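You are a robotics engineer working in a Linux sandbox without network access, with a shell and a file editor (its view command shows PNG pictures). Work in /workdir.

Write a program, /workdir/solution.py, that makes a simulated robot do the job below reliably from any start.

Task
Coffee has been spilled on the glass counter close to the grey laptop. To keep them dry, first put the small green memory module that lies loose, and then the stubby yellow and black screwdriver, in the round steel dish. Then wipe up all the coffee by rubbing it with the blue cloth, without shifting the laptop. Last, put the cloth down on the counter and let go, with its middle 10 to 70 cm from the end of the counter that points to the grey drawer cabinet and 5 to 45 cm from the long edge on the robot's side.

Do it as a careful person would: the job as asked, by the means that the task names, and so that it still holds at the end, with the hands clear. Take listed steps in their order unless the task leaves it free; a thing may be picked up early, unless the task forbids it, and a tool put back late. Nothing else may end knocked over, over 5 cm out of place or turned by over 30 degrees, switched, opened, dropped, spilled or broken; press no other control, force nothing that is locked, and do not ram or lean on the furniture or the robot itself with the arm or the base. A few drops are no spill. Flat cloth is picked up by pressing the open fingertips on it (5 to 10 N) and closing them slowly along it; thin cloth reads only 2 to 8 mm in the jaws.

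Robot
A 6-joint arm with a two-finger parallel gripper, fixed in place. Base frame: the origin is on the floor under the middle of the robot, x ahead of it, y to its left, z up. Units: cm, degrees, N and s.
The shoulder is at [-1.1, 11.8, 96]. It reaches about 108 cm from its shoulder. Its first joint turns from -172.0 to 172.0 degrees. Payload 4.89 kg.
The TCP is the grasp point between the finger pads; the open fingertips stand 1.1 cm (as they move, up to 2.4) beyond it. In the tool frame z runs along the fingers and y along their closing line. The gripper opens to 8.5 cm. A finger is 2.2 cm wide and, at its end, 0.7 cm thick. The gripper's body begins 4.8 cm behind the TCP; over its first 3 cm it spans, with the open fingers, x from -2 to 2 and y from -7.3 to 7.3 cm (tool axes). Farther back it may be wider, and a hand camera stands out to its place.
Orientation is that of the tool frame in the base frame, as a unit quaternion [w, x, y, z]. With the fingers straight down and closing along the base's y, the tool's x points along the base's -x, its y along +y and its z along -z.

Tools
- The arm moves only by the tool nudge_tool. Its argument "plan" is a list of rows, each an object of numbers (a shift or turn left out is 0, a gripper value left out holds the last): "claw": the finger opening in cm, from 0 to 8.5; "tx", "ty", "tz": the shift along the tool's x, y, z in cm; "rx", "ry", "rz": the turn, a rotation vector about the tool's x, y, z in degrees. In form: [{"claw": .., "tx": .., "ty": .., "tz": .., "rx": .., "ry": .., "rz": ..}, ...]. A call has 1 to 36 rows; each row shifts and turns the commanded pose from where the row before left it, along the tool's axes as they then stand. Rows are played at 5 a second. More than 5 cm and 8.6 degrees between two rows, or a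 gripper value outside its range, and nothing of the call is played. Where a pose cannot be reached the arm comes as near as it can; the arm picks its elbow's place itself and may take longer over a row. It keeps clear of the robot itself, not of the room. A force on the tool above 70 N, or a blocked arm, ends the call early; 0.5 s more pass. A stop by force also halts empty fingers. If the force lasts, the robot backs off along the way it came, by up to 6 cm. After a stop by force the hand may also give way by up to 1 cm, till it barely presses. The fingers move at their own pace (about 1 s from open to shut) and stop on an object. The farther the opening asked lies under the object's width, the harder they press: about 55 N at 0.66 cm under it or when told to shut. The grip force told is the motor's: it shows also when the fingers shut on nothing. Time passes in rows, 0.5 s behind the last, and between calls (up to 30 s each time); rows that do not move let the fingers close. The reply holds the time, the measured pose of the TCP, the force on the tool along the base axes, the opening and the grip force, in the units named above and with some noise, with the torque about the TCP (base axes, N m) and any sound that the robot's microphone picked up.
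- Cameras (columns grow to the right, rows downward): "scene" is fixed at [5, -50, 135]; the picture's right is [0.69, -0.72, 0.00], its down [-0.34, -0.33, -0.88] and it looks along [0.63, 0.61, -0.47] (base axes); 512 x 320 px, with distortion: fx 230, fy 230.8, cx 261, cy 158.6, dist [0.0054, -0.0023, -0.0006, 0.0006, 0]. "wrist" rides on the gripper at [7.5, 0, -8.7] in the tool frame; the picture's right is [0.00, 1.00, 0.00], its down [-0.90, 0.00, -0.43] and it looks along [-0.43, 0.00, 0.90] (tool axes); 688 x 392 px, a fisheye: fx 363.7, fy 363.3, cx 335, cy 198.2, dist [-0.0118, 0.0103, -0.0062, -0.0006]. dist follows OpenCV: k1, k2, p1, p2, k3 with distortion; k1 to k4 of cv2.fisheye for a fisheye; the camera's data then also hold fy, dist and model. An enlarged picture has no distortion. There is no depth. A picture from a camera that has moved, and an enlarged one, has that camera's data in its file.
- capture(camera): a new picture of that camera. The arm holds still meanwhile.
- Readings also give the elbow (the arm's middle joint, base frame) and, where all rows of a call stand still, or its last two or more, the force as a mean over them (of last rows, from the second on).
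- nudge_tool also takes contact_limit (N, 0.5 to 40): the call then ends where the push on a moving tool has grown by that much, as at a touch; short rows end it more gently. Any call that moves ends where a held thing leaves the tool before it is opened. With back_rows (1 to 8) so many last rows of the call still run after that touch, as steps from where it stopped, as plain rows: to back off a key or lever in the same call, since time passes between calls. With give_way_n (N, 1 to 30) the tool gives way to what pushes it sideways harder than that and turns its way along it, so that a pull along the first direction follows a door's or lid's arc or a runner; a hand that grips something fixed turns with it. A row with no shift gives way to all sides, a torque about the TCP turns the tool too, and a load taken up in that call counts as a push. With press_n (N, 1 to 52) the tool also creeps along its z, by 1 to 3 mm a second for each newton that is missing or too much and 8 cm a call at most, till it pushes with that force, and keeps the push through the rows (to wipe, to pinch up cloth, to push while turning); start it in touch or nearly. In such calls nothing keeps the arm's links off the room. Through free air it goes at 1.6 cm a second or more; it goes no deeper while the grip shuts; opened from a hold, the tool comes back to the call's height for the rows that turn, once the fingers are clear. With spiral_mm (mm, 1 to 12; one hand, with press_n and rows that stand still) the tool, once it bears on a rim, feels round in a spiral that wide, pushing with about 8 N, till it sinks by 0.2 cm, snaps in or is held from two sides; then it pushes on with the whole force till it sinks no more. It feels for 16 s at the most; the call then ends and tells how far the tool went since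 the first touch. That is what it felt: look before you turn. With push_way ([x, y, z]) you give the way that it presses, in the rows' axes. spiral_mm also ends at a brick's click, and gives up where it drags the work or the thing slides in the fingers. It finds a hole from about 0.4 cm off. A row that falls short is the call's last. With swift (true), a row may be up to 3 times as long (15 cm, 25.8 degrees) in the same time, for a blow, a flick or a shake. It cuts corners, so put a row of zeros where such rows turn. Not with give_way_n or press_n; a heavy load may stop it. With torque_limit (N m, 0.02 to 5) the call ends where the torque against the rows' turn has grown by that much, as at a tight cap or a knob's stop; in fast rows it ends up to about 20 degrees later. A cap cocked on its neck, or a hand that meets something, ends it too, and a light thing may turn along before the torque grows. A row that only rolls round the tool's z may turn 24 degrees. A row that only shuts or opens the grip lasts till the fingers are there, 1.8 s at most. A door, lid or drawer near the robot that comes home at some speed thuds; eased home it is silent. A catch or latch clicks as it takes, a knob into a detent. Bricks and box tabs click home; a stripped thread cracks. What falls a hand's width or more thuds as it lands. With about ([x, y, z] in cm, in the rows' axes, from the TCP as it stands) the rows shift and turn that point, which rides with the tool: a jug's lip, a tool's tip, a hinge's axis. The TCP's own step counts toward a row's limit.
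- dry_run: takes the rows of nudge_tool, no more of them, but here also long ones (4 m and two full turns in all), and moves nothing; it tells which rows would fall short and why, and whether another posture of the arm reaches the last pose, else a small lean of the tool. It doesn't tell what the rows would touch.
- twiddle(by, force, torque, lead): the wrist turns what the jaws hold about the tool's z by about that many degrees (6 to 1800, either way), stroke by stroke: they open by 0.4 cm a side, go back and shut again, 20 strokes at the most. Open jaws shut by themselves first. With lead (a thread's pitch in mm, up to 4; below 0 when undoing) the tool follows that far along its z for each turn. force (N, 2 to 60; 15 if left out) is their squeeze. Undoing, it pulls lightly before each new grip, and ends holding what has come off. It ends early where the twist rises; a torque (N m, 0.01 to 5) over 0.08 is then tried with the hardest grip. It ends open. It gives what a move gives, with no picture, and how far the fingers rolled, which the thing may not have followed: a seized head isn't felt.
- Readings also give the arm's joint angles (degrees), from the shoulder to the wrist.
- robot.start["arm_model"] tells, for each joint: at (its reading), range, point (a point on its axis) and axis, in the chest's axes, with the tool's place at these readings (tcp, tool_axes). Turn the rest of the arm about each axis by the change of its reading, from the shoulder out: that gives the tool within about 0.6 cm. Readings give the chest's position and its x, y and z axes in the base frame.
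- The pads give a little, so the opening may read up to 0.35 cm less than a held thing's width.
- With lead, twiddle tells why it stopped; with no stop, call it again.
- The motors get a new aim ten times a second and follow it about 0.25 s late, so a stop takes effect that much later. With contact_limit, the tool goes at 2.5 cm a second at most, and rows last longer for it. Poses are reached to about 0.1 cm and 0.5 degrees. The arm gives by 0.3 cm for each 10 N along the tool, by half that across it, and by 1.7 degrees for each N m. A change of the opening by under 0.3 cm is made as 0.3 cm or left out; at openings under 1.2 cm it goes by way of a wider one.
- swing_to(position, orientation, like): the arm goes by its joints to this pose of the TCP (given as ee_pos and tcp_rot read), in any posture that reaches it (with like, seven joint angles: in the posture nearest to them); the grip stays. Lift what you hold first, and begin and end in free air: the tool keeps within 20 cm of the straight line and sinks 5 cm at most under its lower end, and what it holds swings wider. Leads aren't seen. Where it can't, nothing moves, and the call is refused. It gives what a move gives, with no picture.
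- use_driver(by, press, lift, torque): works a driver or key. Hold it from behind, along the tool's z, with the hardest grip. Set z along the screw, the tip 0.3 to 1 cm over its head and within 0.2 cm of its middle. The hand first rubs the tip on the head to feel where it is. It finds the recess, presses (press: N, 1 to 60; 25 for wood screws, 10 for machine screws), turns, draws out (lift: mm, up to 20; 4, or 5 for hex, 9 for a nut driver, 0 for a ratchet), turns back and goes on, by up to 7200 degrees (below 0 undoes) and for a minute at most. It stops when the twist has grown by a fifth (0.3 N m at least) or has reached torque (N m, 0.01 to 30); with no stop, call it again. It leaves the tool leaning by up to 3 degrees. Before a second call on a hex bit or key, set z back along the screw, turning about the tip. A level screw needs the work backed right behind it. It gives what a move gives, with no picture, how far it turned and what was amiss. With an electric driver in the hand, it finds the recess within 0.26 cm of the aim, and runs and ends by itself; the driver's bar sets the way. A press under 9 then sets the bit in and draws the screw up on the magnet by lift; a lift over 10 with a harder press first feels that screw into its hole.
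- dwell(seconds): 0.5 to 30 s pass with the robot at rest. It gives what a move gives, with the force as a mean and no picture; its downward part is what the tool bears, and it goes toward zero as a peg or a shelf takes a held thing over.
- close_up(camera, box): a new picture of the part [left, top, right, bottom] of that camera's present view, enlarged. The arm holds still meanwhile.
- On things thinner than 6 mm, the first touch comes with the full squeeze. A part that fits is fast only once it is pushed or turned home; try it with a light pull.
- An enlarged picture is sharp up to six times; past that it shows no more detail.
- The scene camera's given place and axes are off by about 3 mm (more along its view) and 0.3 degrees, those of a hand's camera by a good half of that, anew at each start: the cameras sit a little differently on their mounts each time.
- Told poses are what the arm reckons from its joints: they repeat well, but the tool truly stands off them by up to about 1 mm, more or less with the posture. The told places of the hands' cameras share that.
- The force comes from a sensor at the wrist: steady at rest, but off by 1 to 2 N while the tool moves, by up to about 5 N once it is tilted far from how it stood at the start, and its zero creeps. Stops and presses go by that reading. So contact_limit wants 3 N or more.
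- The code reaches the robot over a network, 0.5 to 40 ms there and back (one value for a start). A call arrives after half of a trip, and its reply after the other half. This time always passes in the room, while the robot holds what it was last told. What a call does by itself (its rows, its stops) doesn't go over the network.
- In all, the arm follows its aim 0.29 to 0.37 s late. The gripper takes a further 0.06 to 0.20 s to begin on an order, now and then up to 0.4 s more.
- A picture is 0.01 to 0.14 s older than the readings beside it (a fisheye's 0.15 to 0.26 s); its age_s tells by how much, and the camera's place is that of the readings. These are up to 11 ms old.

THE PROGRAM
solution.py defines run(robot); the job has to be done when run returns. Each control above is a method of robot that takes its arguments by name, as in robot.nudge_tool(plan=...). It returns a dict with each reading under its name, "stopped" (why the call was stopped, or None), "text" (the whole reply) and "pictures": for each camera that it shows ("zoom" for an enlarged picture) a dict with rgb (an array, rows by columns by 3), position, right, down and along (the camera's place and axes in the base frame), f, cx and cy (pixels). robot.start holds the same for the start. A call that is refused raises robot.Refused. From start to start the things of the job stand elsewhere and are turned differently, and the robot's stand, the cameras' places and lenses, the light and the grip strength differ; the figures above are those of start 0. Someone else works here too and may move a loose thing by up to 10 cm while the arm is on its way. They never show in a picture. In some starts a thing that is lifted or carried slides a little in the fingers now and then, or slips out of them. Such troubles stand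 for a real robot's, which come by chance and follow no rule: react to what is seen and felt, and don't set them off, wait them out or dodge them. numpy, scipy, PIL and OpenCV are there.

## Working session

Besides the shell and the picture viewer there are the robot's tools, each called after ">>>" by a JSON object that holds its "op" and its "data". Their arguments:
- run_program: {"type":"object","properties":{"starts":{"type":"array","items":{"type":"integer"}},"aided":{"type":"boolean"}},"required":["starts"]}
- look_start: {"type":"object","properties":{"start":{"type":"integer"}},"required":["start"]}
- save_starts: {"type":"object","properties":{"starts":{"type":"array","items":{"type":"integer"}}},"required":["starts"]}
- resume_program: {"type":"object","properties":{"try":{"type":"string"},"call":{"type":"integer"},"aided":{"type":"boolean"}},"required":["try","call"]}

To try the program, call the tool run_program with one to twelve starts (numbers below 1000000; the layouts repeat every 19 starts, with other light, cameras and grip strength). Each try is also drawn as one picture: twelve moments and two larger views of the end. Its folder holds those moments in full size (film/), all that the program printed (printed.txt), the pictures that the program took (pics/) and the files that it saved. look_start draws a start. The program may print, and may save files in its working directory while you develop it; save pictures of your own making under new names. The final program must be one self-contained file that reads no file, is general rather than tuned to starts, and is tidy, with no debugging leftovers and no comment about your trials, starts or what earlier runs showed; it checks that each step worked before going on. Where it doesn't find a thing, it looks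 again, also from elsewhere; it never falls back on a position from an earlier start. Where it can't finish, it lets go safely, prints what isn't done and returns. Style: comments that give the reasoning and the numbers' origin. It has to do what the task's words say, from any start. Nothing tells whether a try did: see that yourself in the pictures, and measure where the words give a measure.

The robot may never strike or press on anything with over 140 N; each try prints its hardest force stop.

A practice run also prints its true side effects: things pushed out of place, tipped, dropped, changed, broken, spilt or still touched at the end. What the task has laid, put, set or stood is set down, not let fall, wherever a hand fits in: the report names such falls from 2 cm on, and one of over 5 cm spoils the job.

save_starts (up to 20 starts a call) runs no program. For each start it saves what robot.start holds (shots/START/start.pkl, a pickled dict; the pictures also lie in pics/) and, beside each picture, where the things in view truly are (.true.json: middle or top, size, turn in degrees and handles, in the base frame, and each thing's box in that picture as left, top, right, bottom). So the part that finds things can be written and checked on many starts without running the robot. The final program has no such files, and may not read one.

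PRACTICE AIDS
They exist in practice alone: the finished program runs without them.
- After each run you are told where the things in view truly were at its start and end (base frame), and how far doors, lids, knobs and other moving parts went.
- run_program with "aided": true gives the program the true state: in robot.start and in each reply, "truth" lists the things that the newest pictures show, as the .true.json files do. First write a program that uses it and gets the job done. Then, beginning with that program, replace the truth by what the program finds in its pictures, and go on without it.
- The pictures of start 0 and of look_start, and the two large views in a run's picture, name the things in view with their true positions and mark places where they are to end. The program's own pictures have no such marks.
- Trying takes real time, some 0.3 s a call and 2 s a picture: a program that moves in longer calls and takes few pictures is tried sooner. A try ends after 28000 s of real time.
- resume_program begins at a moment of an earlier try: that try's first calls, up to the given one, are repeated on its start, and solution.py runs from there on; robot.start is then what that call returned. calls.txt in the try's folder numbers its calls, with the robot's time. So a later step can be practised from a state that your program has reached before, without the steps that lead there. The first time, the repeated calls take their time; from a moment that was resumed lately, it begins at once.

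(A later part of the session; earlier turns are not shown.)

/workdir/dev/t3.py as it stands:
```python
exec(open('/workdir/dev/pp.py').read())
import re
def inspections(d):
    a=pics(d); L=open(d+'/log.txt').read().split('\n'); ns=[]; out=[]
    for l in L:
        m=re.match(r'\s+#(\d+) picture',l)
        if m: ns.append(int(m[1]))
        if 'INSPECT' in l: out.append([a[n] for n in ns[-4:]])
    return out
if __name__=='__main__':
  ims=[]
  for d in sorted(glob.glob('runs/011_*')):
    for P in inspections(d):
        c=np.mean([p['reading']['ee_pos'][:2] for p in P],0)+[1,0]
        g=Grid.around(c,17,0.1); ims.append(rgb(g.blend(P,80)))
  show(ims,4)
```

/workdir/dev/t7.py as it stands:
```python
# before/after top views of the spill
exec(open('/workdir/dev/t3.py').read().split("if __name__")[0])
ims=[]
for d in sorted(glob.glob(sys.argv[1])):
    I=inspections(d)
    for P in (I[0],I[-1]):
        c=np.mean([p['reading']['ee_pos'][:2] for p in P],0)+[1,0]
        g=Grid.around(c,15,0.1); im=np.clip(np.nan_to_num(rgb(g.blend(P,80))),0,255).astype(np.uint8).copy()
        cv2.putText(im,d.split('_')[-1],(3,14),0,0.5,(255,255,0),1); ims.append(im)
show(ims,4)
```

>>> {"op": "run_program", "data": {"starts": [38,39,40,41,42,43,44,45,46,47,48,49]}}

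```text
start 38: the program ran to its end; ended at 307 s after 146 calls; force stops 0; side effects: none; picture: runs/025_start38/film.png
truly, at the start (base frame, cm): eight gigabyte memory module middle [61.7, 27.6, 80.2], turned -23.0 degrees; steel parts dish middle [95.8, -12.3, 82.1], turned -141.0 degrees; stubby screwdriver middle [59.0, -5.2, 81.6], turned 77.0 degrees; cleaning cloth middle [74.2, 43.8, 80.1], its own corners [[62.4, 54.4, 80.1], [63.4, 32.7, 80.2], [85.4, 33.6, 80.1], [84.4, 55.3, 80.2]], 100% lying open; left counter top top [75.0, 46.0, 80.0], turned -90.0 degrees; service cover middle [52.7, -31.3, 82.7], turned -85.0 degrees; laptop middle [60.4, -32.3, 81.6], turned -85.0 degrees; laptop lid middle [60.3, -32.3, 80.5], turned to -0.0 degrees (shut 0.0, open 135.0); base cover middle [60.3, -32.3, 82.7], turned -85.0 degrees
truly, at the end (base frame, cm): eight gigabyte memory module middle [95.8, -14.8, 81.6], turned -8.0 degrees; steel parts dish middle [95.8, -12.3, 82.1], turned -141.0 degrees; stubby screwdriver middle [96.4, -10.6, 83.0], turned -8.0 degrees; cleaning cloth middle [72.8, 44.4, 81.6], its own corners [[70.3, 42.3, 80.1], [68.4, 43.1, 81.2], [74.9, 45.2, 80.1], [79.2, 42.0, 80.1]], 22% lying open; left counter top top [75.0, 46.0, 80.0], turned -90.0 degrees; rear left corner screw middle [70.0, -15.0, 82.2], turned -82.0 degrees; laptop screw middle [79.7, -26.9, 80.2], turned -30.0 degrees; adapter box middle [83.9, -5.2, 65.5], turned -88.0 degrees; adapter box middle [84.9, 6.8, 65.5], turned -93.0 degrees; adapter box middle [83.3, -17.6, 65.5], turned -89.0 degrees; adapter box middle [83.0, 19.0, 65.5], turned -88.0 degrees; adapter box middle [84.8, -29.5, 65.5], turned -92.0 degrees; hub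 box middle [66.6, -2.2, 62.7], turned -95.0 degrees; base cover middle [60.3, -32.3, 82.7], turned -85.0 degrees; drive case box middle [65.7, -15.7, 62.5], turned -89.0 degrees; laptop lid middle [60.3, -32.3, 80.5], turned to -0.0 degrees (shut 0.0, open 135.0)
truly, parts that move: laptop lid turns from 0 (shut) to 135 (open) degrees: -0 at the start, -0 to -0 on the way, -0 at the end; kitchen scale tare button slides from 0 (shut) to 2 (open) mm: -0 at the start, -0 to -0 on the way, -0 at the end; spray bottle trigger turns from 0 (shut) to 20 (open) degrees: -0 at the start, -0 to -0 on the way, -0 at the end; disc tray slides from 0 (shut) to 115 (open) mm: 0 at the start, 0 to 0 on the way, 0 at the end; eject key slides from 0 (shut) to 1 (open) mm: -0 at the start, -0 to -0 on the way, -0 at the end; far left sliding door slides from 0 (shut) to 500 (open) mm: 0 at the start, 0 to 0 on the way, 0 at the end
Done: both things are in the dish, no coffee shows, and the cloth lies at its place.

start 39: the program ran to its end; ended at 318 s after 143 calls; force stops 0; side effects: none; picture: runs/025_start39/film.png
truly, at the start (base frame, cm): eight gigabyte memory module middle [82.9, 24.2, 80.2], turned 6.0 degrees; steel parts dish middle [88.7, -23.6, 82.1], turned -157.0 degrees; stubby screwdriver middle [54.0, 27.9, 81.6], turned -132.0 degrees; cleaning cloth middle [69.2, 48.8, 80.1], its own corners [[57.4, 59.5, 80.1], [58.4, 37.7, 80.2], [80.4, 38.6, 80.1], [79.4, 60.3, 80.2]], 100% lying open; left counter top top [70.0, 51.0, 80.0], turned -90.0 degrees
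truly, at the end (base frame, cm): eight gigabyte memory module middle [87.7, -26.2, 81.6], turned -16.0 degrees; steel parts dish middle [88.7, -23.6, 82.1], turned -157.0 degrees; stubby screwdriver middle [89.3, -22.7, 83.0], turned 165.0 degrees; cleaning cloth middle [68.7, 47.3, 81.4], its own corners [[70.2, 46.0, 80.4], [62.8, 48.6, 80.1], [70.4, 49.0, 80.1], [74.1, 47.7, 80.1]], 20% lying open; laptop screw middle [74.7, -21.9, 80.2], turned -30.0 degrees; rear left corner screw middle [65.0, -9.9, 82.2], turned -82.0 degrees; rear middle screw middle [63.5, -21.7, 82.2], turned -69.0 degrees; adapter box middle [78.3, -12.6, 65.5], turned -89.0 degrees; adapter box middle [79.8, -24.5, 65.5], turned -92.0 degrees; base cover middle [55.3, -27.3, 82.7], turned -85.0 degrees; adapter box middle [78.9, -0.2, 65.5], turned -87.0 degrees; disc tray middle [108.0, -45.6, 80.5], slid to 0.0 (shut 0.0, open 11.5); laptop lid middle [55.3, -27.3, 80.5], turned to -0.0 degrees (shut 0.0, open 135.0); optical drive middle [110.6, -45.0, 80.5], turned -90.0 degrees; laptop middle [55.4, -27.3, 81.6], turned -85.0 degrees; adapter box middle [75.0, -38.0, 64.0], turned -87.0 degrees
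truly, parts that move: spray bottle trigger turns from 0 (shut) to 20 (open) degrees: -0 at the start, -0 to -0 on the way, -0 at the end; laptop lid turns from 0 (shut) to 135 (open) degrees: -0 at the start, -0 to -0 on the way, -0 at the end; disc tray slides from 0 (shut) to 115 (open) mm: 0 at the start, 0 to 0 on the way, 0 at the end; kitchen scale tare button slides from 0 (shut) to 2 (open) mm: -0 at the start, -0 to -0 on the way, -0 at the end; far left sliding door slides from 0 (shut) to 500 (open) mm: 0 at the start, 0 to 0 on the way, 0 at the end
Done: both things are in the dish, no coffee shows, and the cloth lies at its place.

start 40: the program ran to its end; ended at 358 s after 167 calls; force stops 0; side effects: none; picture: runs/025_start40/film.png
truly, at the start (base frame, cm): eight gigabyte memory module middle [54.8, 29.8, 80.2], turned 124.0 degrees; steel parts dish middle [80.9, -25.0, 82.1], turned 176.0 degrees; stubby screwdriver middle [66.2, 27.8, 81.6], turned -70.0 degrees; cleaning cloth middle [64.2, 48.8, 80.1], its own corners [[52.4, 59.4, 80.1], [53.4, 37.7, 80.2], [75.4, 38.6, 80.1], [74.4, 60.3, 80.2]], 100% lying open; left counter top top [65.0, 51.0, 80.0], turned -90.0 degrees; eject pin middle [44.8, 38.2, 80.0], turned -55.0 degrees; adapter box middle [74.9, 11.8, 65.5], turned -93.0 degrees; adapter box middle [73.0, 24.0, 65.5], turned -88.0 degrees
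truly, at the end (base frame, cm): eight gigabyte memory module middle [83.8, -25.8, 81.6], turned -108.0 degrees; steel parts dish middle [80.9, -25.0, 82.1], turned 176.0 degrees; stubby screwdriver middle [79.3, -25.1, 83.0], turned 87.0 degrees; cleaning cloth middle [64.0, 47.8, 81.4], its own corners [[66.2, 45.4, 80.1], [62.3, 47.1, 80.1], [65.9, 47.4, 80.1], [67.7, 47.6, 80.3]], 19% lying open; left counter top top [65.0, 51.0, 80.0], turned -90.0 degrees; rear middle screw middle [58.5, -21.7, 82.2], turned -69.0 degrees; rear left corner screw middle [60.0, -10.0, 82.2], turned -82.0 degrees; base cover middle [50.3, -27.3, 82.7], turned -85.0 degrees; adapter box middle [74.8, -24.5, 65.5], turned -92.0 degrees; adapter box middle [73.3, -12.6, 65.5], turned -89.0 degrees; laptop lid middle [50.3, -27.3, 80.5], turned to -0.0 degrees (shut 0.0, open 135.0); laptop middle [50.4, -27.3, 81.6], turned -85.0 degrees; disc tray middle [103.0, -45.7, 80.5], slid to 0.0 (shut 0.0, open 11.5); adapter box middle [73.9, -0.2, 65.5], turned -88.0 degrees; adapter box middle [70.0, -38.0, 64.0], turned -87.0 degrees; optical drive middle [105.6, -45.0, 80.5], turned -90.0 degrees
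truly, parts that move: laptop lid turns from 0 (shut) to 135 (open) degrees: -0 at the start, -0 to -0 on the way, -0 at the end; kitchen scale tare button slides from 0 (shut) to 2 (open) mm: -0 at the start, -0 to -0 on the way, -0 at the end; disc tray slides from 0 (shut) to 115 (open) mm: 0 at the start, 0 to 0 on the way, 0 at the end; far left sliding door slides from 0 (shut) to 500 (open) mm: 0 at the start, 0 to 0 on the way, 0 at the end
Done: both things are in the dish, no coffee shows, and the cloth lies at its place.

start 41: the program ran to its end; ended at 294 s after 135 calls; force stops 0; side effects: none; picture: runs/025_start41/film.png
truly, at the start (base frame, cm): eight gigabyte memory module middle [87.7, 12.9, 80.2], turned -46.0 degrees; steel parts dish middle [94.0, -12.9, 82.1], turned 116.0 degrees; stubby screwdriver middle [68.2, 17.5, 81.6], turned -69.0 degrees; cleaning cloth middle [74.2, 43.8, 80.1], its own corners [[62.4, 54.4, 80.1], [63.4, 32.7, 80.2], [85.4, 33.6, 80.1], [84.4, 55.3, 80.2]], 100% lying open; left counter top top [75.0, 46.0, 80.0], turned -90.0 degrees; kitchen scale tare button middle [55.8, 61.9, 81.9], slid to -0.0 (shut 0.0, open 0.2)
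truly, at the end (base frame, cm): eight gigabyte memory module middle [94.5, -10.2, 81.6], turned -8.0 degrees; steel parts dish middle [94.0, -12.9, 82.1], turned 116.0 degrees; stubby screwdriver middle [93.8, -14.2, 83.0], turned -8.0 degrees; cleaning cloth middle [73.5, 43.8, 81.3], its own corners [[70.7, 43.0, 80.1], [67.8, 42.7, 80.4], [73.2, 46.6, 80.3], [77.5, 43.4, 80.2]], 25% lying open; left counter top top [75.0, 46.0, 80.0], turned -90.0 degrees; rear left corner screw middle [70.0, -15.0, 82.2], turned -82.0 degrees; adapter box middle [83.9, -5.2, 65.5], turned -88.0 degrees; adapter box middle [83.3, -17.6, 65.5], turned -89.0 degrees; adapter box middle [84.9, 6.8, 65.5], turned -93.0 degrees; adapter box middle [84.8, -29.5, 65.5], turned -92.0 degrees; base cover middle [60.3, -32.3, 82.7], turned -85.0 degrees; adapter box middle [83.0, 19.0, 65.5], turned -88.0 degrees; hub box middle [66.6, -2.2, 62.7], turned -95.0 degrees; laptop lid middle [60.3, -32.3, 80.5], turned to -0.0 degrees (shut 0.0, open 135.0); laptop middle [60.4, -32.3, 81.6], turned -85.0 degrees; drive case box middle [65.7, -15.7, 62.5], turned -89.0 degrees
truly, parts that move: kitchen scale tare button slides from 0 (shut) to 2 (open) mm: -0 at the start, -0 to -0 on the way, -0 at the end; spray bottle trigger turns from 0 (shut) to 20 (open) degrees: -0 at the start, -0 to -0 on the way, -0 at the end; laptop lid turns from 0 (shut) to 135 (open) degrees: -0 at the start, -0 to -0 on the way, -0 at the end; far left sliding door slides from 0 (shut) to 500 (open) mm: 0 at the start, 0 to 0 on the way, 0 at the end
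Done: both things are in the dish, no coffee shows, and the cloth lies at its place.

start 42: the program ran to its end; ended at 298 s after 135 calls; force stops 0; side effects: none; picture: runs/025_start42/film.png
truly, at the start (base frame, cm): eight gigabyte memory module middle [60.5, 38.2, 80.2], turned -53.0 degrees; steel parts dish middle [81.2, -32.1, 82.1], turned -107.0 degrees; stubby screwdriver middle [44.5, 5.0, 81.6], turned -169.0 degrees; cleaning cloth middle [64.2, 53.8, 80.1], its own corners [[52.4, 64.4, 80.1], [53.4, 42.7, 80.2], [75.4, 43.6, 80.1], [74.4, 65.3, 80.2]], 100% lying open; left counter top top [65.0, 56.0, 80.0], turned -90.0 degrees; base cover middle [50.3, -22.3, 82.7], turned -85.0 degrees; service cover middle [42.7, -21.3, 82.7], turned -85.0 degrees; laptop lid middle [50.3, -22.3, 80.5], turned to -0.0 degrees (shut 0.0, open 135.0); laptop middle [50.4, -22.3, 81.6], turned -85.0 degrees
truly, at the end (base frame, cm): eight gigabyte memory module middle [80.0, -34.9, 81.6], turned -23.0 degrees; steel parts dish middle [81.2, -32.1, 82.1], turned -107.0 degrees; stubby screwdriver middle [81.8, -31.2, 83.0], turned 152.0 degrees; cleaning cloth middle [62.9, 52.8, 81.5], its own corners [[61.8, 53.1, 80.1], [59.8, 47.6, 80.4], [61.8, 49.9, 80.3], [67.3, 57.7, 80.1]], 26% lying open; left counter top top [65.0, 56.0, 80.0], turned -90.0 degrees; laptop screw middle [69.7, -16.9, 80.2], turned -30.0 degrees; disc tray middle [103.0, -40.7, 80.5], slid to 0.0 (shut 0.0, open 11.5); optical drive middle [105.6, -40.0, 80.5], turned -90.0 degrees; adapter box middle [74.8, -19.5, 65.5], turned -92.0 degrees; base cover middle [50.3, -22.3, 82.7], turned -85.0 degrees; adapter box middle [70.0, -33.0, 64.0],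 turned -87.0 degrees; laptop middle [50.4, -22.3, 81.6], turned -85.0 degrees; laptop lid middle [50.3, -22.3, 80.5], turned to -0.0 degrees (shut 0.0, open 135.0); adapter box middle [73.3, -7.6, 65.5], turned -89.0 degrees; tester screwdriver middle [53.7, -46.9, 80.9], turned -177.0 degrees; service cover middle [42.7, -21.3, 82.7], turned -85.0 degrees
truly, parts that move: laptop lid turns from 0 (shut) to 135 (open) degrees: -0 at the start, -0 to -0 on the way, -0 at the end; spray bottle trigger turns from 0 (shut) to 20 (open) degrees: -0 at the start, -0 to -0 on the way, -0 at the end; kitchen scale tare button slides from 0 (shut) to 2 (open) mm: -0 at the start, -0 to -0 on the way, -0 at the end; disc tray slides from 0 (shut) to 115 (open) mm: 0 at the start, 0 to 0 on the way, 0 at the end; eject key slides from 0 (shut) to 1 (open) mm: -0 at the start, -0 to -0 on the way, -0 at the end; far left sliding door slides from 0 (shut) to 500 (open) mm: 0 at the start, 0 to 0 on the way, 0 at the end
Done: both things are in the dish, no coffee shows, and the cloth lies at its place.

start 43: the program ran to its end; ended at 299 s after 133 calls; force stops 0; side effects: none; picture: runs/025_start43/film.png
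truly, at the start (base frame, cm): eight gigabyte memory module middle [65.3, 30.1, 80.2], turned 43.0 degrees; steel parts dish middle [87.3, -12.1, 82.1], turned -37.0 degrees; stubby screwdriver middle [52.9, 32.5, 81.6], turned -104.0 degrees; cleaning cloth middle [69.2, 53.8, 80.1], its own corners [[57.4, 64.5, 80.1], [58.4, 42.7, 80.2], [80.4, 43.6, 80.1], [79.4, 65.3, 80.2]], 100% lying open; left counter top top [70.0, 56.0, 80.0], turned -90.0 degrees
truly, at the end (base frame, cm): eight gigabyte memory module middle [87.6, -9.1, 81.6], turned -8.0 degrees; steel parts dish middle [87.3, -12.1, 82.1], turned -37.0 degrees; stubby screwdriver middle [87.4, -13.0, 83.0], turned 172.0 degrees; cleaning cloth middle [68.8, 52.6, 81.7], its own corners [[66.6, 53.0, 80.2], [66.5, 49.3, 80.5], [71.3, 53.7, 80.1], [72.9, 51.7, 80.6]], 22% lying open; laptop screw middle [74.7, -16.9, 80.2], turned -30.0 degrees; rear left corner screw middle [65.0, -4.9, 82.2], turned -82.0 degrees; rear middle screw middle [63.5, -16.7, 82.2], turned -69.0 degrees; adapter box middle [78.3, -7.6, 65.5], turned -89.0 degrees; adapter box middle [79.8, -19.5, 65.5], turned -92.0 degrees; adapter box middle [78.9, 4.8, 65.5], turned -87.0 degrees; base cover middle [55.3, -22.3, 82.7], turned -85.0 degrees; laptop lid middle [55.3, -22.3, 80.5], turned to -0.0 degrees (shut 0.0, open 135.0); adapter box middle [79.9, 16.8, 65.5], turned -93.0 degrees; laptop middle [55.4, -22.3, 81.6], turned -85.0 degrees; disc tray middle [108.0, -40.6, 80.5], slid to 0.0 (shut 0.0, open 11.5); optical drive middle [110.6, -40.0, 80.5], turned -90.0 degrees
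truly, parts that move: laptop lid turns from 0 (shut) to 135 (open) degrees: -0 at the start, -0 to -0 on the way, -0 at the end; kitchen scale tare button slides from 0 (shut) to 2 (open) mm: -0 at the start, -0 to -0 on the way, -0 at the end; disc tray slides from 0 (shut) to 115 (open) mm: 0 at the start, 0 to 0 on the way, 0 at the end; eject key slides from 0 (shut) to 1 (open) mm: -0 at the start, -0 to -0 on the way, -0 at the end; far left sliding door slides from 0 (shut) to 500 (open) mm: 0 at the start, 0 to 0 on the way, 0 at the end
Done: both things are in the dish, no coffee shows, and the cloth lies at its place.

start 44: the program ran to its end; ended at 312 s after 139 calls; force stops 0; side effects: none; picture: runs/025_start44/film.png
truly, at the start (base frame, cm): eight gigabyte memory module middle [92.4, 14.5, 80.2], turned 36.0 degrees; steel parts dish middle [91.7, -36.3, 82.1], turned -63.0 degrees; stubby screwdriver middle [67.4, 21.8, 81.6], turned 77.0 degrees; cleaning cloth middle [69.2, 43.8, 80.1], its own corners [[57.4, 54.5, 80.1], [58.4, 32.7, 80.2], [80.4, 33.6, 80.1], [79.4, 55.3, 80.2]], 100% lying open; left counter top top [70.0, 46.0, 80.0], turned -90.0 degrees; service cover middle [47.7, -31.3, 82.7], turned -85.0 degrees; base cover middle [55.3, -32.3, 82.7], turned -85.0 degrees; laptop lid middle [55.3, -32.3, 80.5], turned to -0.0 degrees (shut 0.0, open 135.0); laptop middle [55.4, -32.3, 81.6], turned -85.0 degrees; hub box middle [61.6, -2.2, 62.7], turned -95.0 degrees; eject pin middle [49.8, 33.2, 80.0], turned -55.0 degrees
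truly, at the end (base frame, cm): eight gigabyte memory module middle [90.5, -38.8, 81.6], turned -23.0 degrees; steel parts dish middle [91.7, -36.3, 82.1], turned -63.0 degrees; stubby screwdriver middle [92.3, -34.6, 83.0], turned -22.0 degrees; cleaning cloth middle [69.0, 42.7, 81.6], its own corners [[65.3, 42.1, 81.1], [68.6, 39.7, 80.2], [69.5, 44.9, 80.1], [73.1, 43.2, 80.2]], 20% lying open; rear middle screw middle [63.5, -26.7, 82.2], turned -69.0 degrees; rear left corner screw middle [65.0, -14.9, 82.2], turned -82.0 degrees; base cover middle [55.3, -32.3, 82.7], turned -85.0 degrees; adapter box middle [79.8, -29.5, 65.5], turned -92.0 degrees; adapter box middle [78.3, -17.6, 65.5], turned -89.0 degrees; laptop lid middle [55.3, -32.3, 80.5], turned to -0.0 degrees (shut 0.0, open 135.0); disc tray middle [108.0, -50.6, 80.5], slid to 0.0 (shut 0.0, open 11.5); laptop middle [55.4, -32.3, 81.6], turned -85.0 degrees; optical drive middle [110.6, -50.0, 80.5], turned -90.0 degrees; adapter box middle [78.9, -5.2, 65.5], turned -87.0 degrees; adapter box middle [75.0, -43.0, 64.0], turned -87.0 degrees; service cover middle [47.7, -31.3, 82.7], turned -85.0 degrees
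truly, parts that move: laptop lid turns from 0 (shut) to 135 (open) degrees: -0 at the start, -0 to -0 on the way, -0 at the end; spray bottle trigger turns from 0 (shut) to 20 (open) degrees: -0 at the start, -0 to -0 on the way, -0 at the end; kitchen scale tare button slides from 0 (shut) to 2 (open) mm: -0 at the start, -0 to -0 on the way, -0 at the end; disc tray slides from 0 (shut) to 115 (open) mm: 0 at the start, 0 to 0 on the way, 0 at the end; far left sliding door slides from 0 (shut) to 500 (open) mm: 0 at the start, 0 to 0 on the way, 0 at the end
Done: both things are in the dish, no coffee shows, and the cloth lies at its place.

start 45: the program ran to its end; ended at 325 s after 161 calls; force stops 0; side effects: none; picture: runs/025_start45/film.png
truly, at the start (base frame, cm): eight gigabyte memory module middle [82.1, 14.0, 80.2], turned -97.0 degrees; steel parts dish middle [88.6, -38.5, 82.1], turned -43.0 degrees; stubby screwdriver middle [64.4, -0.2, 81.6], turned -51.0 degrees; cleaning cloth middle [69.2, 43.8, 80.1], its own corners [[57.4, 54.5, 80.1], [58.4, 32.7, 80.2], [80.4, 33.6, 80.1], [79.4, 55.3, 80.2]], 100% lying open; left counter top top [70.0, 46.0, 80.0], turned -90.0 degrees; service cover middle [47.7, -31.3, 82.7], turned -85.0 degrees; base cover middle [55.3, -32.3, 82.7], turned -85.0 degrees; laptop lid middle [55.3, -32.3, 80.5], turned to -0.0 degrees (shut 0.0, open 135.0); laptop middle [55.4, -32.3, 81.6], turned -85.0 degrees
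truly, at the end (base frame, cm): eight gigabyte memory module middle [87.3, -41.4, 81.6], turned 155.0 degrees; steel parts dish middle [88.6, -38.5, 82.1], turned -43.0 degrees; stubby screwdriver middle [89.0, -37.7, 83.0], turned -23.0 degrees; cleaning cloth middle [68.4, 44.1, 81.4], its own corners [[68.9, 39.4, 80.1], [63.2, 45.2, 80.1], [67.8, 46.1, 80.4], [73.1, 41.5, 80.3]], 18% lying open; left counter top top [70.0, 46.0, 80.0], turned -90.0 degrees; rear middle screw middle [63.5, -26.7, 82.2], turned -69.0 degrees; rear left corner screw middle [65.0, -14.9, 82.2], turned -82.0 degrees; base cover middle [55.3, -32.3, 82.7], turned -85.0 degrees; adapter box middle [79.8, -29.5, 65.5], turned -92.0 degrees; laptop lid middle [55.3, -32.3, 80.5], turned to -0.0 degrees (shut 0.0, open 135.0); laptop middle [55.4, -32.3, 81.6], turned -85.0 degrees; adapter box middle [78.3, -17.6, 65.5], turned -89.0 degrees; disc tray middle [108.0, -50.6, 80.5], slid to 0.0 (shut 0.0, open 11.5); optical drive middle [110.6, -50.0, 80.5], turned -90.0 degrees; adapter box middle [75.0, -43.0, 64.0], turned -87.0 degrees; adapter box middle [78.9, -5.2, 65.5], turned -87.0 degrees
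truly, parts that move: laptop lid turns from 0 (shut) to 135 (open) degrees: -0 at the start, -0 to -0 on the way, -0 at the end; spray bottle trigger turns from 0 (shut) to 20 (open) degrees: -0 at the start, -0 to -0 on the way, -0 at the end; kitchen scale tare button slides from 0 (shut) to 2 (open) mm: -0 at the start, -0 to -0 on the way, -0 at the end; disc tray slides from 0 (shut) to 115 (open) mm: 0 at the start, 0 to 0 on the way, 0 at the end; eject key slides from 0 (shut) to 1 (open) mm: -0 at the start, -0 to -0 on the way, -0 at the end; far left sliding door slides from 0 (shut) to 500 (open) mm: 0 at the start, 0 to 0 on the way, 0 at the end
Done: both things are in the dish, no coffee shows, and the cloth lies at its place.

start 46: the program ran to its end; ended at 329 s after 156 calls; force stops 0; side effects: none; picture: runs/025_start46/film.png
truly, at the start (base frame, cm): eight gigabyte memory module middle [91.8, 32.0, 80.2], turned 77.0 degrees; steel parts dish middle [90.4, -35.1, 82.1], turned 82.0 degrees; stubby screwdriver middle [51.9, 18.1, 81.6], turned 164.0 degrees; cleaning cloth middle [69.2, 48.8, 80.1], its own corners [[57.4, 59.5, 80.1], [58.4, 37.7, 80.2], [80.4, 38.6, 80.1], [79.4, 60.3, 80.2]], 100% lying open; left counter top top [70.0, 51.0, 80.0], turned -90.0 degrees; eject pin middle [49.8, 38.2, 80.0], turned -55.0 degrees
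truly, at the end (base frame, cm): eight gigabyte memory module middle [91.8, -32.7, 81.6], turned -23.0 degrees; steel parts dish middle [90.4, -35.1, 82.1], turned 82.0 degrees; stubby screwdriver middle [89.8, -36.2, 83.0], turned 154.0 degrees; rear middle screw middle [63.5, -21.7, 82.2], turned -69.0 degrees; base cover middle [55.3, -27.3, 82.7], turned -85.0 degrees; disc tray middle [108.0, -45.6, 80.5], slid to 0.0 (shut 0.0, open 11.5); adapter box middle [79.8, -24.5, 65.5], turned -92.0 degrees; optical drive middle [110.6, -45.0, 80.5], turned -90.0 degrees; laptop middle [55.4, -27.3, 81.6], turned -85.0 degrees; laptop lid middle [55.3, -27.3, 80.5], turned to -0.0 degrees (shut 0.0, open 135.0); adapter box middle [75.0, -38.0, 64.0], turned -87.0 degrees; adapter box middle [78.3, -12.6, 65.5], turned -89.0 degrees; service cover middle [47.7, -26.3, 82.7], turned -85.0 degrees; tester screwdriver middle [58.8, -51.9, 80.9], turned -177.0 degrees; adapter box middle [78.9, -0.2, 65.5], turned -87.0 degrees
truly, parts that move: spray bottle trigger turns from 0 (shut) to 20 (open) degrees: -0 at the start, -0 to -0 on the way, -0 at the end; laptop lid turns from 0 (shut) to 135 (open) degrees: -0 at the start, -0 to -0 on the way, -0 at the end; disc tray slides from 0 (shut) to 115 (open) mm: 0 at the start, 0 to 0 on the way, 0 at the end; eject key slides from 0 (shut) to 1 (open) mm: -0 at the start, -0 to -0 on the way, -0 at the end; kitchen scale tare button slides from 0 (shut) to 2 (open) mm: -0 at the start, -0 to -0 on the way, -0 at the end; far left sliding door slides from 0 (shut) to 500 (open) mm: 0 at the start, 0 to 0 on the way, 0 at the end
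Done: both things are in the dish, no coffee shows, and the cloth lies at its place.

start 47: the program ran to its end; ended at 318 s after 153 calls; force stops 0; side effects: eight gigabyte memory module was let fall 3 cm into its place; picture: runs/025_start47/film.png
truly, at the start (base frame, cm): eight gigabyte memory module middle [66.0, 11.5, 80.2], turned -169.0 degrees; steel parts dish middle [80.5, -21.7, 82.1], turned -79.0 degrees; stubby screwdriver middle [52.3, 12.2, 81.6], turned 24.0 degrees; cleaning cloth middle [64.2, 43.8, 80.1], its own corners [[52.4, 54.4, 80.1], [53.4, 32.7, 80.2], [75.4, 33.6, 80.1], [74.4, 55.3, 80.2]], 100% lying open; left counter top top [65.0, 46.0, 80.0], turned -90.0 degrees; kitchen scale tare button middle [45.8, 61.9, 81.9], slid to -0.0 (shut 0.0, open 0.2)
truly, at the end (base frame, cm): eight gigabyte memory module middle [80.2, -24.4, 81.6], turned 142.0 degrees; steel parts dish middle [80.5, -21.7, 82.1], turned -79.0 degrees; stubby screwdriver middle [81.9, -20.2, 83.0], turned -30.0 degrees; cleaning cloth middle [63.7, 44.3, 81.6], its own corners [[62.7, 44.0, 80.1], [60.5, 43.4, 80.1], [66.6, 42.8, 80.1], [68.7, 43.5, 80.5]], 21% lying open; left counter top top [65.0, 46.0, 80.0], turned -90.0 degrees; rear left corner screw middle [60.0, -15.0, 82.2], turned -82.0 degrees; adapter box middle [73.3, -17.6, 65.5], turned -89.0 degrees; adapter box middle [73.9, -5.2, 65.5], turned -88.0 degrees; adapter box middle [74.8, -29.5, 65.5], turned -92.0 degrees; base cover middle [50.3, -32.3, 82.7], turned -85.0 degrees; adapter box middle [74.9, 6.8, 65.5], turned -93.0 degrees; laptop lid middle [50.3, -32.3, 80.5], turned to -0.0 degrees (shut 0.0, open 135.0); laptop middle [50.4, -32.3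, 81.6], turned -85.0 degrees; drive case box middle [55.7, -15.7, 62.5], turned -89.0 degrees; hub box middle [56.6, -2.2, 62.7], turned -95.0 degrees; service cover middle [42.7, -31.3, 82.7], turned -85.0 degrees
truly, parts that move: kitchen scale tare button slides from 0 (shut) to 2 (open) mm: -0 at the start, -0 to -0 on the way, -0 at the end; spray bottle trigger turns from 0 (shut) to 20 (open) degrees: -0 at the start, -0 to -0 on the way, -0 at the end; laptop lid turns from 0 (shut) to 135 (open) degrees: -0 at the start, -0 to -0 on the way, -0 at the end; eject key slides from 0 (shut) to 1 (open) mm: -0 at the start, -0 to -0 on the way, -0 at the end; disc tray slides from 0 (shut) to 115 (open) mm: 0 at the start, 0 to 0 on the way, 0 at the end; far left sliding door slides from 0 (shut) to 500 (open) mm: 0 at the start, 0 to 0 on the way, 0 at the end
Done: both things are in the dish, no coffee shows, and the cloth lies at its place.

start 48: the program ran to its end; ended at 292 s after 136 calls; force stops 0; side effects: none; picture: runs/025_start48/film.png
truly, at the start (base frame, cm): eight gigabyte memory module middle [81.6, 19.2, 80.2], turned 35.0 degrees; steel parts dish middle [91.9, -13.7, 82.1], turned 18.0 degrees; stubby screwdriver middle [49.5, 4.2, 81.6], turned 41.0 degrees; cleaning cloth middle [69.2, 48.8, 80.1], its own corners [[57.4, 59.4, 80.1], [58.4, 37.7, 80.2], [80.4, 38.6, 80.1], [79.4, 60.3, 80.2]], 100% lying open; left counter top top [70.0, 51.0, 80.0], turned -90.0 degrees; kitchen scale tare button middle [50.8, 66.9, 81.9], slid to -0.0 (shut 0.0, open 0.2)
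truly, at the end (base frame, cm): eight gigabyte memory module middle [92.4, -10.8, 81.6], turned -9.0 degrees; steel parts dish middle [91.9, -13.7, 82.1], turned 18.0 degrees; stubby screwdriver middle [91.9, -14.9, 83.0], turned -8.0 degrees; cleaning cloth middle [68.9, 48.7, 81.4], its own corners [[68.4, 48.0, 80.1], [64.8, 48.9, 80.3], [69.8, 47.9, 80.1], [73.6, 48.8, 80.1]], 21% lying open; left counter top top [70.0, 51.0, 80.0], turned -90.0 degrees; laptop screw middle [74.7, -21.9, 80.2], turned -30.0 degrees; rear left corner screw middle [65.0, -10.0, 82.2], turned -82.0 degrees; adapter box middle [78.3, -12.6, 65.5], turned -89.0 degrees; adapter box middle [78.9, -0.2, 65.5], turned -88.0 degrees; adapter box middle [79.8, -24.5, 65.5], turned -92.0 degrees; adapter box middle [79.9, 11.8, 65.5], turned -93.0 degrees; base cover middle [55.3, -27.3, 82.7], turned -85.0 degrees; laptop lid middle [55.3, -27.3, 80.5], turned to -0.0 degrees (shut 0.0, open 135.0); laptop middle [55.4, -27.3, 81.6], turned -85.0 degrees; disc tray middle [108.0, -45.7, 80.5], slid to 0.0 (shut 0.0, open 11.5)
truly, parts that move: kitchen scale tare button slides from 0 (shut) to 2 (open) mm: -0 at the start, -0 to -0 on the way, -0 at the end; spray bottle trigger turns from 0 (shut) to 20 (open) degrees: -0 at the start, -0 to -0 on the way, -0 at the end; laptop lid turns from 0 (shut) to 135 (open) degrees: -0 at the start, -0 to -0 on the way, -0 at the end; eject key slides from 0 (shut) to 1 (open) mm: -0 at the start, -0 to -0 on the way, -0 at the end; disc tray slides from 0 (shut) to 115 (open) mm: 0 at the start, 0 to 0 on the way, 0 at the end; far left sliding door slides from 0 (shut) to 500 (open) mm: 0 at the start, 0 to 0 on the way, 0 at the end
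Done: both things are in the dish, no coffee shows, and the cloth lies at its place.

start 49: the program ran to its end; ended at 378 s after 201 calls; force stops 0; side effects: none; picture: runs/025_start49/film.png
truly, at the start (base frame, cm): steel parts dish middle [93.5, -29.6, 82.1], turned -103.0 degrees; stubby screwdriver middle [61.5, 2.3, 81.6], turned 103.0 degrees; cleaning cloth middle [74.2, 53.8, 80.1], its own corners [[62.4, 64.4, 80.1], [63.4, 42.7, 80.2], [85.4, 43.6, 80.1], [84.4, 65.3, 80.2]], 100% lying open; left counter top top [75.0, 56.0, 80.0], turned -90.0 degrees
truly, at the end (base frame, cm): eight gigabyte memory module middle [92.4, -32.1, 81.6], turned 161.0 degrees; steel parts dish middle [93.5, -29.6, 82.1], turned -103.0 degrees; stubby screwdriver middle [93.9, -28.0, 83.0], turned 161.0 degrees; cleaning cloth middle [73.3, 54.6, 81.5], its own corners [[75.1, 50.7, 80.1], [69.6, 54.0, 80.3], [73.9, 54.8, 80.1], [76.2, 53.1, 80.8]], 20% lying open; left counter top top [75.0, 56.0, 80.0], turned -90.0 degrees; rear middle screw middle [68.5, -16.7, 82.2], turned -69.0 degrees; rear left corner screw middle [70.0, -5.0, 82.2], turned -82.0 degrees; base cover middle [60.3, -22.3, 82.7], turned -85.0 degrees; adapter box middle [84.8, -19.5, 65.5], turned -92.0 degrees; laptop lid middle [60.3, -22.3, 80.5], turned to -0.0 degrees (shut 0.0, open 135.0); laptop middle [60.4, -22.3, 81.6], turned -85.0 degrees; adapter box middle [83.3, -7.6, 65.5], turned -89.0 degrees; disc tray middle [113.0, -40.7, 80.5], slid to 0.0 (shut 0.0, open 11.5); adapter box middle [80.0, -33.0, 64.0], turned -87.0 degrees; optical drive middle [115.6, -40.0, 80.5], turned -90.0 degrees; service cover middle [52.7, -21.3, 82.7], turned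 -85.0 degrees
truly, parts that move: laptop lid turns from 0 (shut) to 135 (open) degrees: -0 at the start, -0 to -0 on the way, -0 at the end; spray bottle trigger turns from 0 (shut) to 20 (open) degrees: -0 at the start, -0 to -0 on the way, -0 at the end; disc tray slides from 0 (shut) to 115 (open) mm: 0 at the start, 0 to 0 on the way, 0 at the end; eject key slides from 0 (shut) to 1 (open) mm: -0 at the start, -0 to -0 on the way, -0 at the end; middle left sliding door slides from 0 (shut) to 500 (open) mm: 0 at the start, 0 to 0 on the way, 0 at the end; kitchen scale tare button slides from 0 (shut) to 2 (open) mm: -0 at the start, -0 to -0 on the way, -0 at the end; far left sliding door slides from 0 (shut) to 500 (open) mm: 0 at the start, 0 to 0 on the way, 0 at the end
Done: both things are in the dish, no coffee shows, and the cloth lies at its place.
```

```bash
cd /workdir; n=$(grep -n "PLACE ->" runs/025_start47/log.txt | grep -v CHOOSE | head -1 | cut -d: -f1); sed -n "$((n-14)),$((n+1))p" runs/025_start47/log.txt | cut -c1-210; echo; for d in runs/025_*; do echo $d slips $(grep -c "left the tool" $d/log.txt) pickNone $(grep -c "PICK.*None" $d/log.txt) pinchFalse $(grep -c "PINCH -> False" $d/log.txt) wipes $(grep -c " WIPE ->" $d/log.txt) putback $(grep -c PUT_BACK $d/log.txt) $(grep CHOOSE_GRASP $d/log.txt | sed -E 's/.*\(\(([^)]*)\).*/\1/' | cut -d, -f1,2 | tr '\n' ' ') lower $(grep LOWER $d/log.txt | awk '{print $3}' | tr '\n' ' '); done; python3 dev/t7.py 'runs/025_*'
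```

```text
    #17 picture
  find_pose memory module -> Found(65.93,11.36,-169,s0.91)
    #18 t31 n3 [65.96, 11.41, 87.35] F [0.1, -0.3, 0.8] w 4.83 0.1 
    #19 t36 n24 [65.97, 11.42, 82.19] F [-0.2, -0.4, 0.9] w 4.83 0.1 stopped in row 23: the force on the tool changed by as much as was asked; the commanded pose now lies on the r
    #20 t38 n3 [65.98, 11.41, 82.39] F [0.3, -0.5, 0.7] w 4.83 0.0 
    #21 t40 n4 [65.98, 11.4, 82.42] F [-0.1, 0.0, 0.8] w 3.0 33.5 
  PICK memory module -> Hold(memory module,0,0)
    #22 dry every row is in reach
  CHOOSE_PLACE -> ([ 79.7 -24.5],[-16.28   0.12   0.1 ])
    #23 t42 n7 [65.96, 11.42, 87.28] F [-0.1, -0.3, 0.0] w 3.0 33.6 
  ROUTE -> [51.91  3.5 ]
    #24 t47 n31 [70.12, -14.64, 87.42] F [-0.3, 0.2, 0.2] w 2.52 0.1 stopped in row 23: the held thing left the tool; the commanded pose is now the measured one
    #25 t48 n4 [70.12, -14.64, 87.41] F [-0.3, 0.2, 0.1] w 4.05 0.0 
    #26 t50 n7 [70.11, -14.61, 94.42] F [-0.3, -0.7, 0.1] w 4.05 0.1 
  PLACE -> None
    #27 t52 n3 [70.1, -14.61, 97.09] F [-0.1, -1.0, 0.4] w 4.05 0.0 

runs/025_start38 slips 0 pickNone 1 pinchFalse 0 wipes 1 putback 0 0,0 0,0 0,0 lower 1.34 1.36
runs/025_start39 slips 0 pickNone 1 pinchFalse 0 wipes 1 putback 0 0,0 0,0 0,0 lower 1.39 1.41
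runs/025_start40 slips 1 pickNone 1 pinchFalse 0 wipes 1 putback 0 0,0 90,-1.40 0,0 0,0 lower 1.36 1.37
runs/025_start41 slips 0 pickNone 0 pinchFalse 0 wipes 1 putback 0 0,0 0,0 lower 1.38 1.40
runs/025_start42 slips 0 pickNone 0 pinchFalse 0 wipes 1 putback 0 0,0 0,0 lower 1.42 1.43
runs/025_start43 slips 1 pickNone 0 pinchFalse 0 wipes 1 putback 0 0,0 0,0 lower 1.32
runs/025_start44 slips 0 pickNone 0 pinchFalse 0 wipes 1 putback 0 0,0 0,0 lower 1.40 1.27
runs/025_start45 slips 1 pickNone 1 pinchFalse 0 wipes 1 putback 0 0,0 0,0 0,0 0,0 lower 1.39 1.41
runs/025_start46 slips 0 pickNone 1 pinchFalse 0 wipes 1 putback 0 0,0 0,0 0,0 lower 1.35 1.55
runs/025_start47 slips 2 pickNone 0 pinchFalse 0 wipes 1 putback 0 0,0 0,0 0,0 lower 1.39
runs/025_start48 slips 0 pickNone 0 pinchFalse 0 wipes 1 putback 0 0,0 0,0 lower 1.38 1.38
runs/025_start49 slips 3 pickNone 0 pinchFalse 0 wipes 1 putback 0 0,0 0,0 0,0 0,0 0,0 lower 1.39 1.64
```

View /workdir/tmp/m.png

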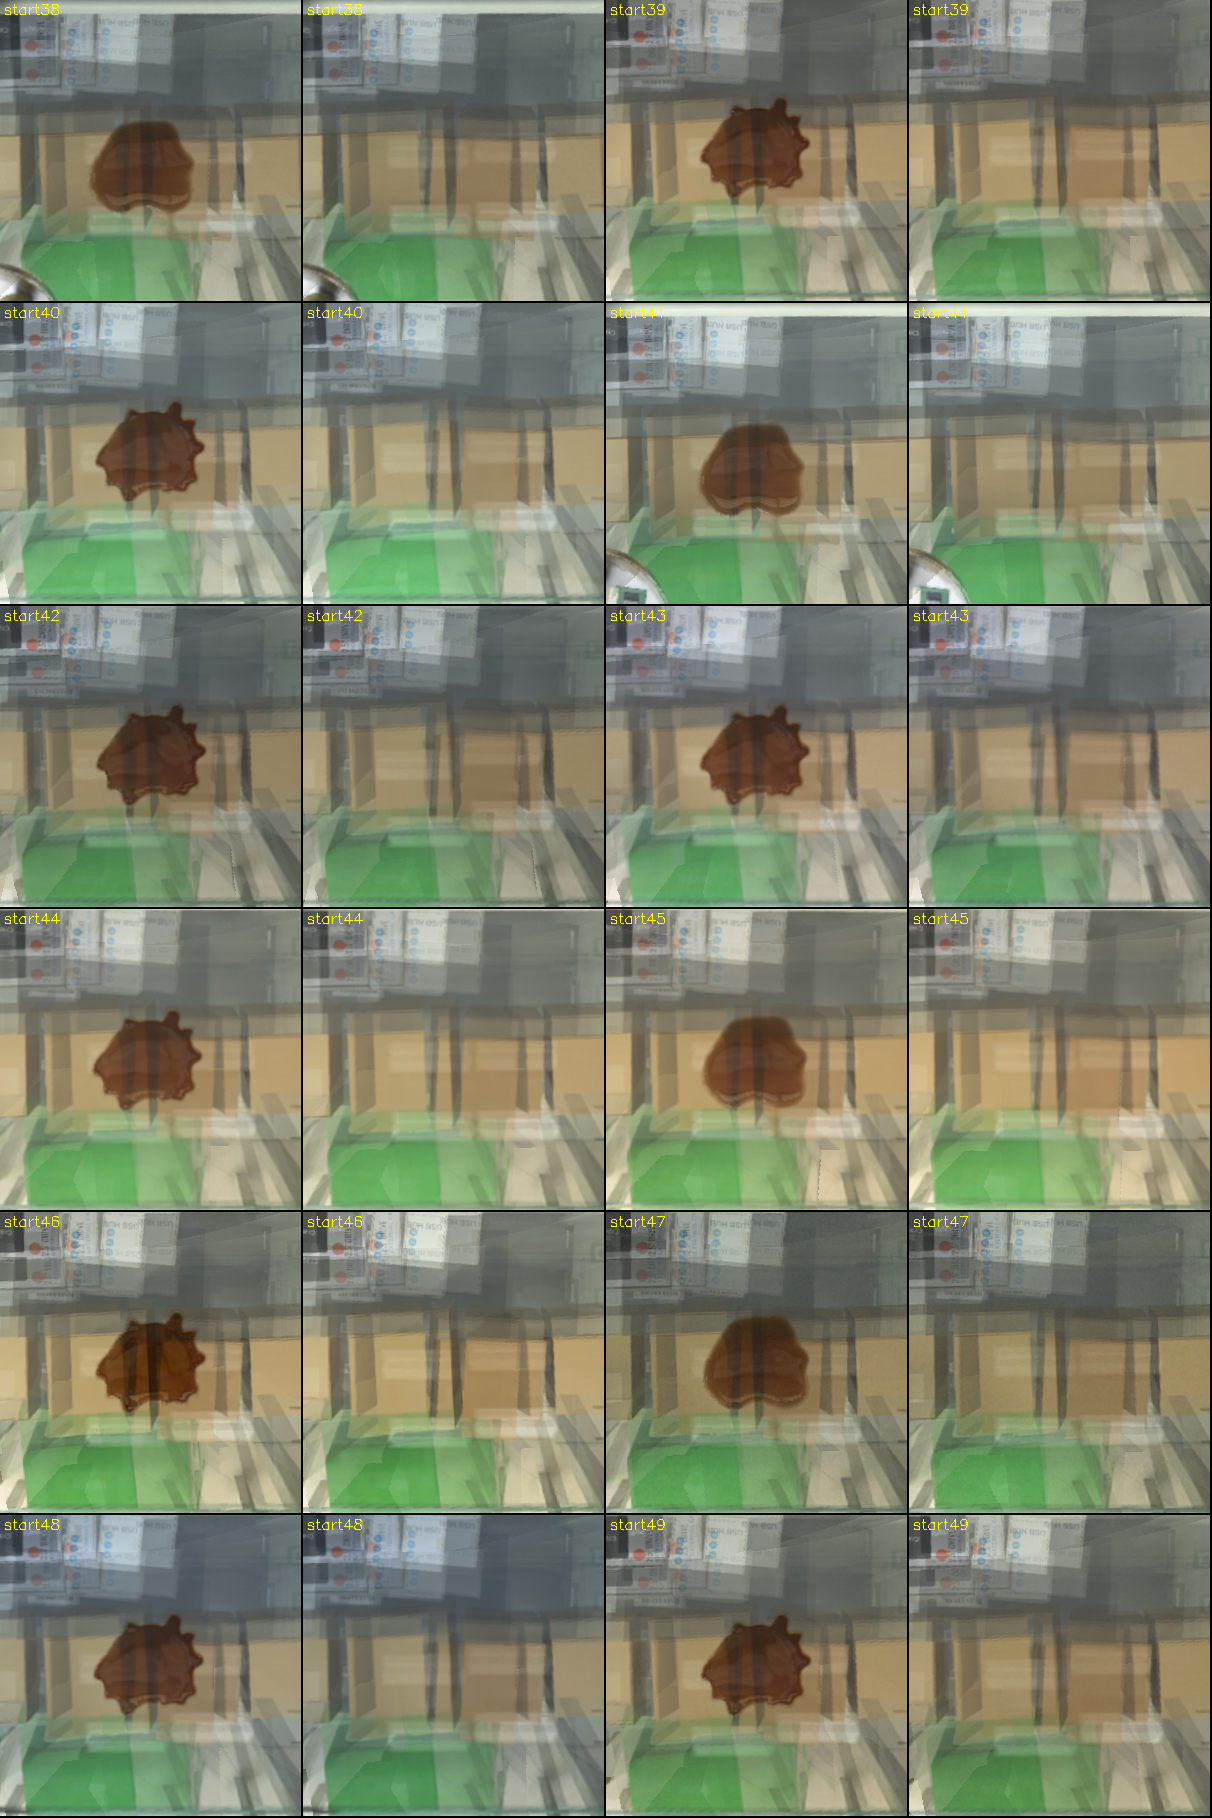

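```bash
cd /workdir; for s in 47 43 49 40; do echo == $s; grep -E -B1 -A0 "left the tool" runs/025_start$s/log.txt | cut -c1-150; done; awk '/PICK memory module -> Hold/{c++} c==2' runs/025_start47/log.txt | sed -n 1,14p | cut -c1-150
```

```text
== 47
  ROUTE -> [51.91  3.5 ]
    #24 t47 n31 [70.12, -14.64, 87.42] F [-0.3, 0.2, 0.2] w 2.52 0.1 stopped in row 23: the held thing left the tool; the commanded pose is now the me
--
  find_dish -> Found(80.46,-21.91,0,s0.76)
    #42 t74 n3 [79.57, -24.41, 87.34] F [-0.2, -0.3, 0.0] w 2.49 0.0 stopped in row 1: the held thing left the tool; the commanded pose is now the mea
== 43
  ROUTE -> [86.96 21.  ]
    #24 t50 n29 [87.32, -9.06, 87.35] F [0.0, -0.3, 0.6] w 2.51 0.0 stopped in row 29: the held thing left the tool; the commanded pose is now the mea
== 49
  ROUTE -> [ 92.25 -31.85]
    #27 t46 n36 [92.46, 12.41, 87.42] F [0.9, 0.5, -0.1] w 2.52 0.1 stopped in row 13: the held thing left the tool; the commanded pose is now the mea
--
  ROUTE -> [ 92.25 -29.85]
    #44 t72 n27 [92.43, -17.68, 87.47] F [0.1, 0.6, -0.1] w 2.48 0.1 stopped in row 18: the held thing left the tool; the commanded pose is now the me
--
  CHOOSE_PLACE -> ([ 95.75 -28.87],[-18.7    8.97  -0.32])
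    #95 t145 n7 [62.12, 0.38, 87.91] F [0.1, -0.1, -0.8] w 2.95 0.1 stopped in row 7: the held thing left the tool; the commanded pose is now the meas
== 40
  ROUTE -> [58.87 -0.2 ]
    #24 t52 n34 [80.51, -21.24, 87.34] F [-0.6, 0.2, 0.0] w 2.4 0.1 stopped in row 32: the held thing left the tool; the commanded pose is now the mea
  PICK memory module -> Hold(memory module,0,0)
    #38 dry every row is in reach
  CHOOSE_PLACE -> ([ 79.61 -24.46],[-16.39   0.09  -0.35])
    #39 t70 n7 [68.89, -13.52, 87.33] F [-0.1, -0.3, 0.3] w 3.0 33.3 
  ROUTE -> [ 74.85 -20.46]
    #40 t73 n11 [79.66, -24.48, 87.34] F [0.0, -0.6, -0.1] w 3.0 33.0 
    #41 picture
  find_dish -> Found(80.46,-21.91,0,s0.76)
    #42 t74 n3 [79.57, -24.41, 87.34] F [-0.2, -0.3, 0.0] w 2.49 0.0 stopped in row 1: the held thing left the tool; the commanded pose is now the mea
    #43 t75 n4 [79.57, -24.41, 87.34] F [-0.1, -0.4, -0.1] w 3.96 0.0 
    #44 t77 n7 [79.57, -24.33, 94.37] F [-0.4, -0.2, 0.1] w 3.96 0.0 
  PLACE -> None
    #45 t78 n3 [79.58, -24.32, 96.98] F [-0.3, -0.7, 0.2] w 3.96 0.1 
    #46 t81 n4 [79.58, -24.32, 96.98] F [-0.2, -0.6, 0.1] w 8.52 0.1 
```

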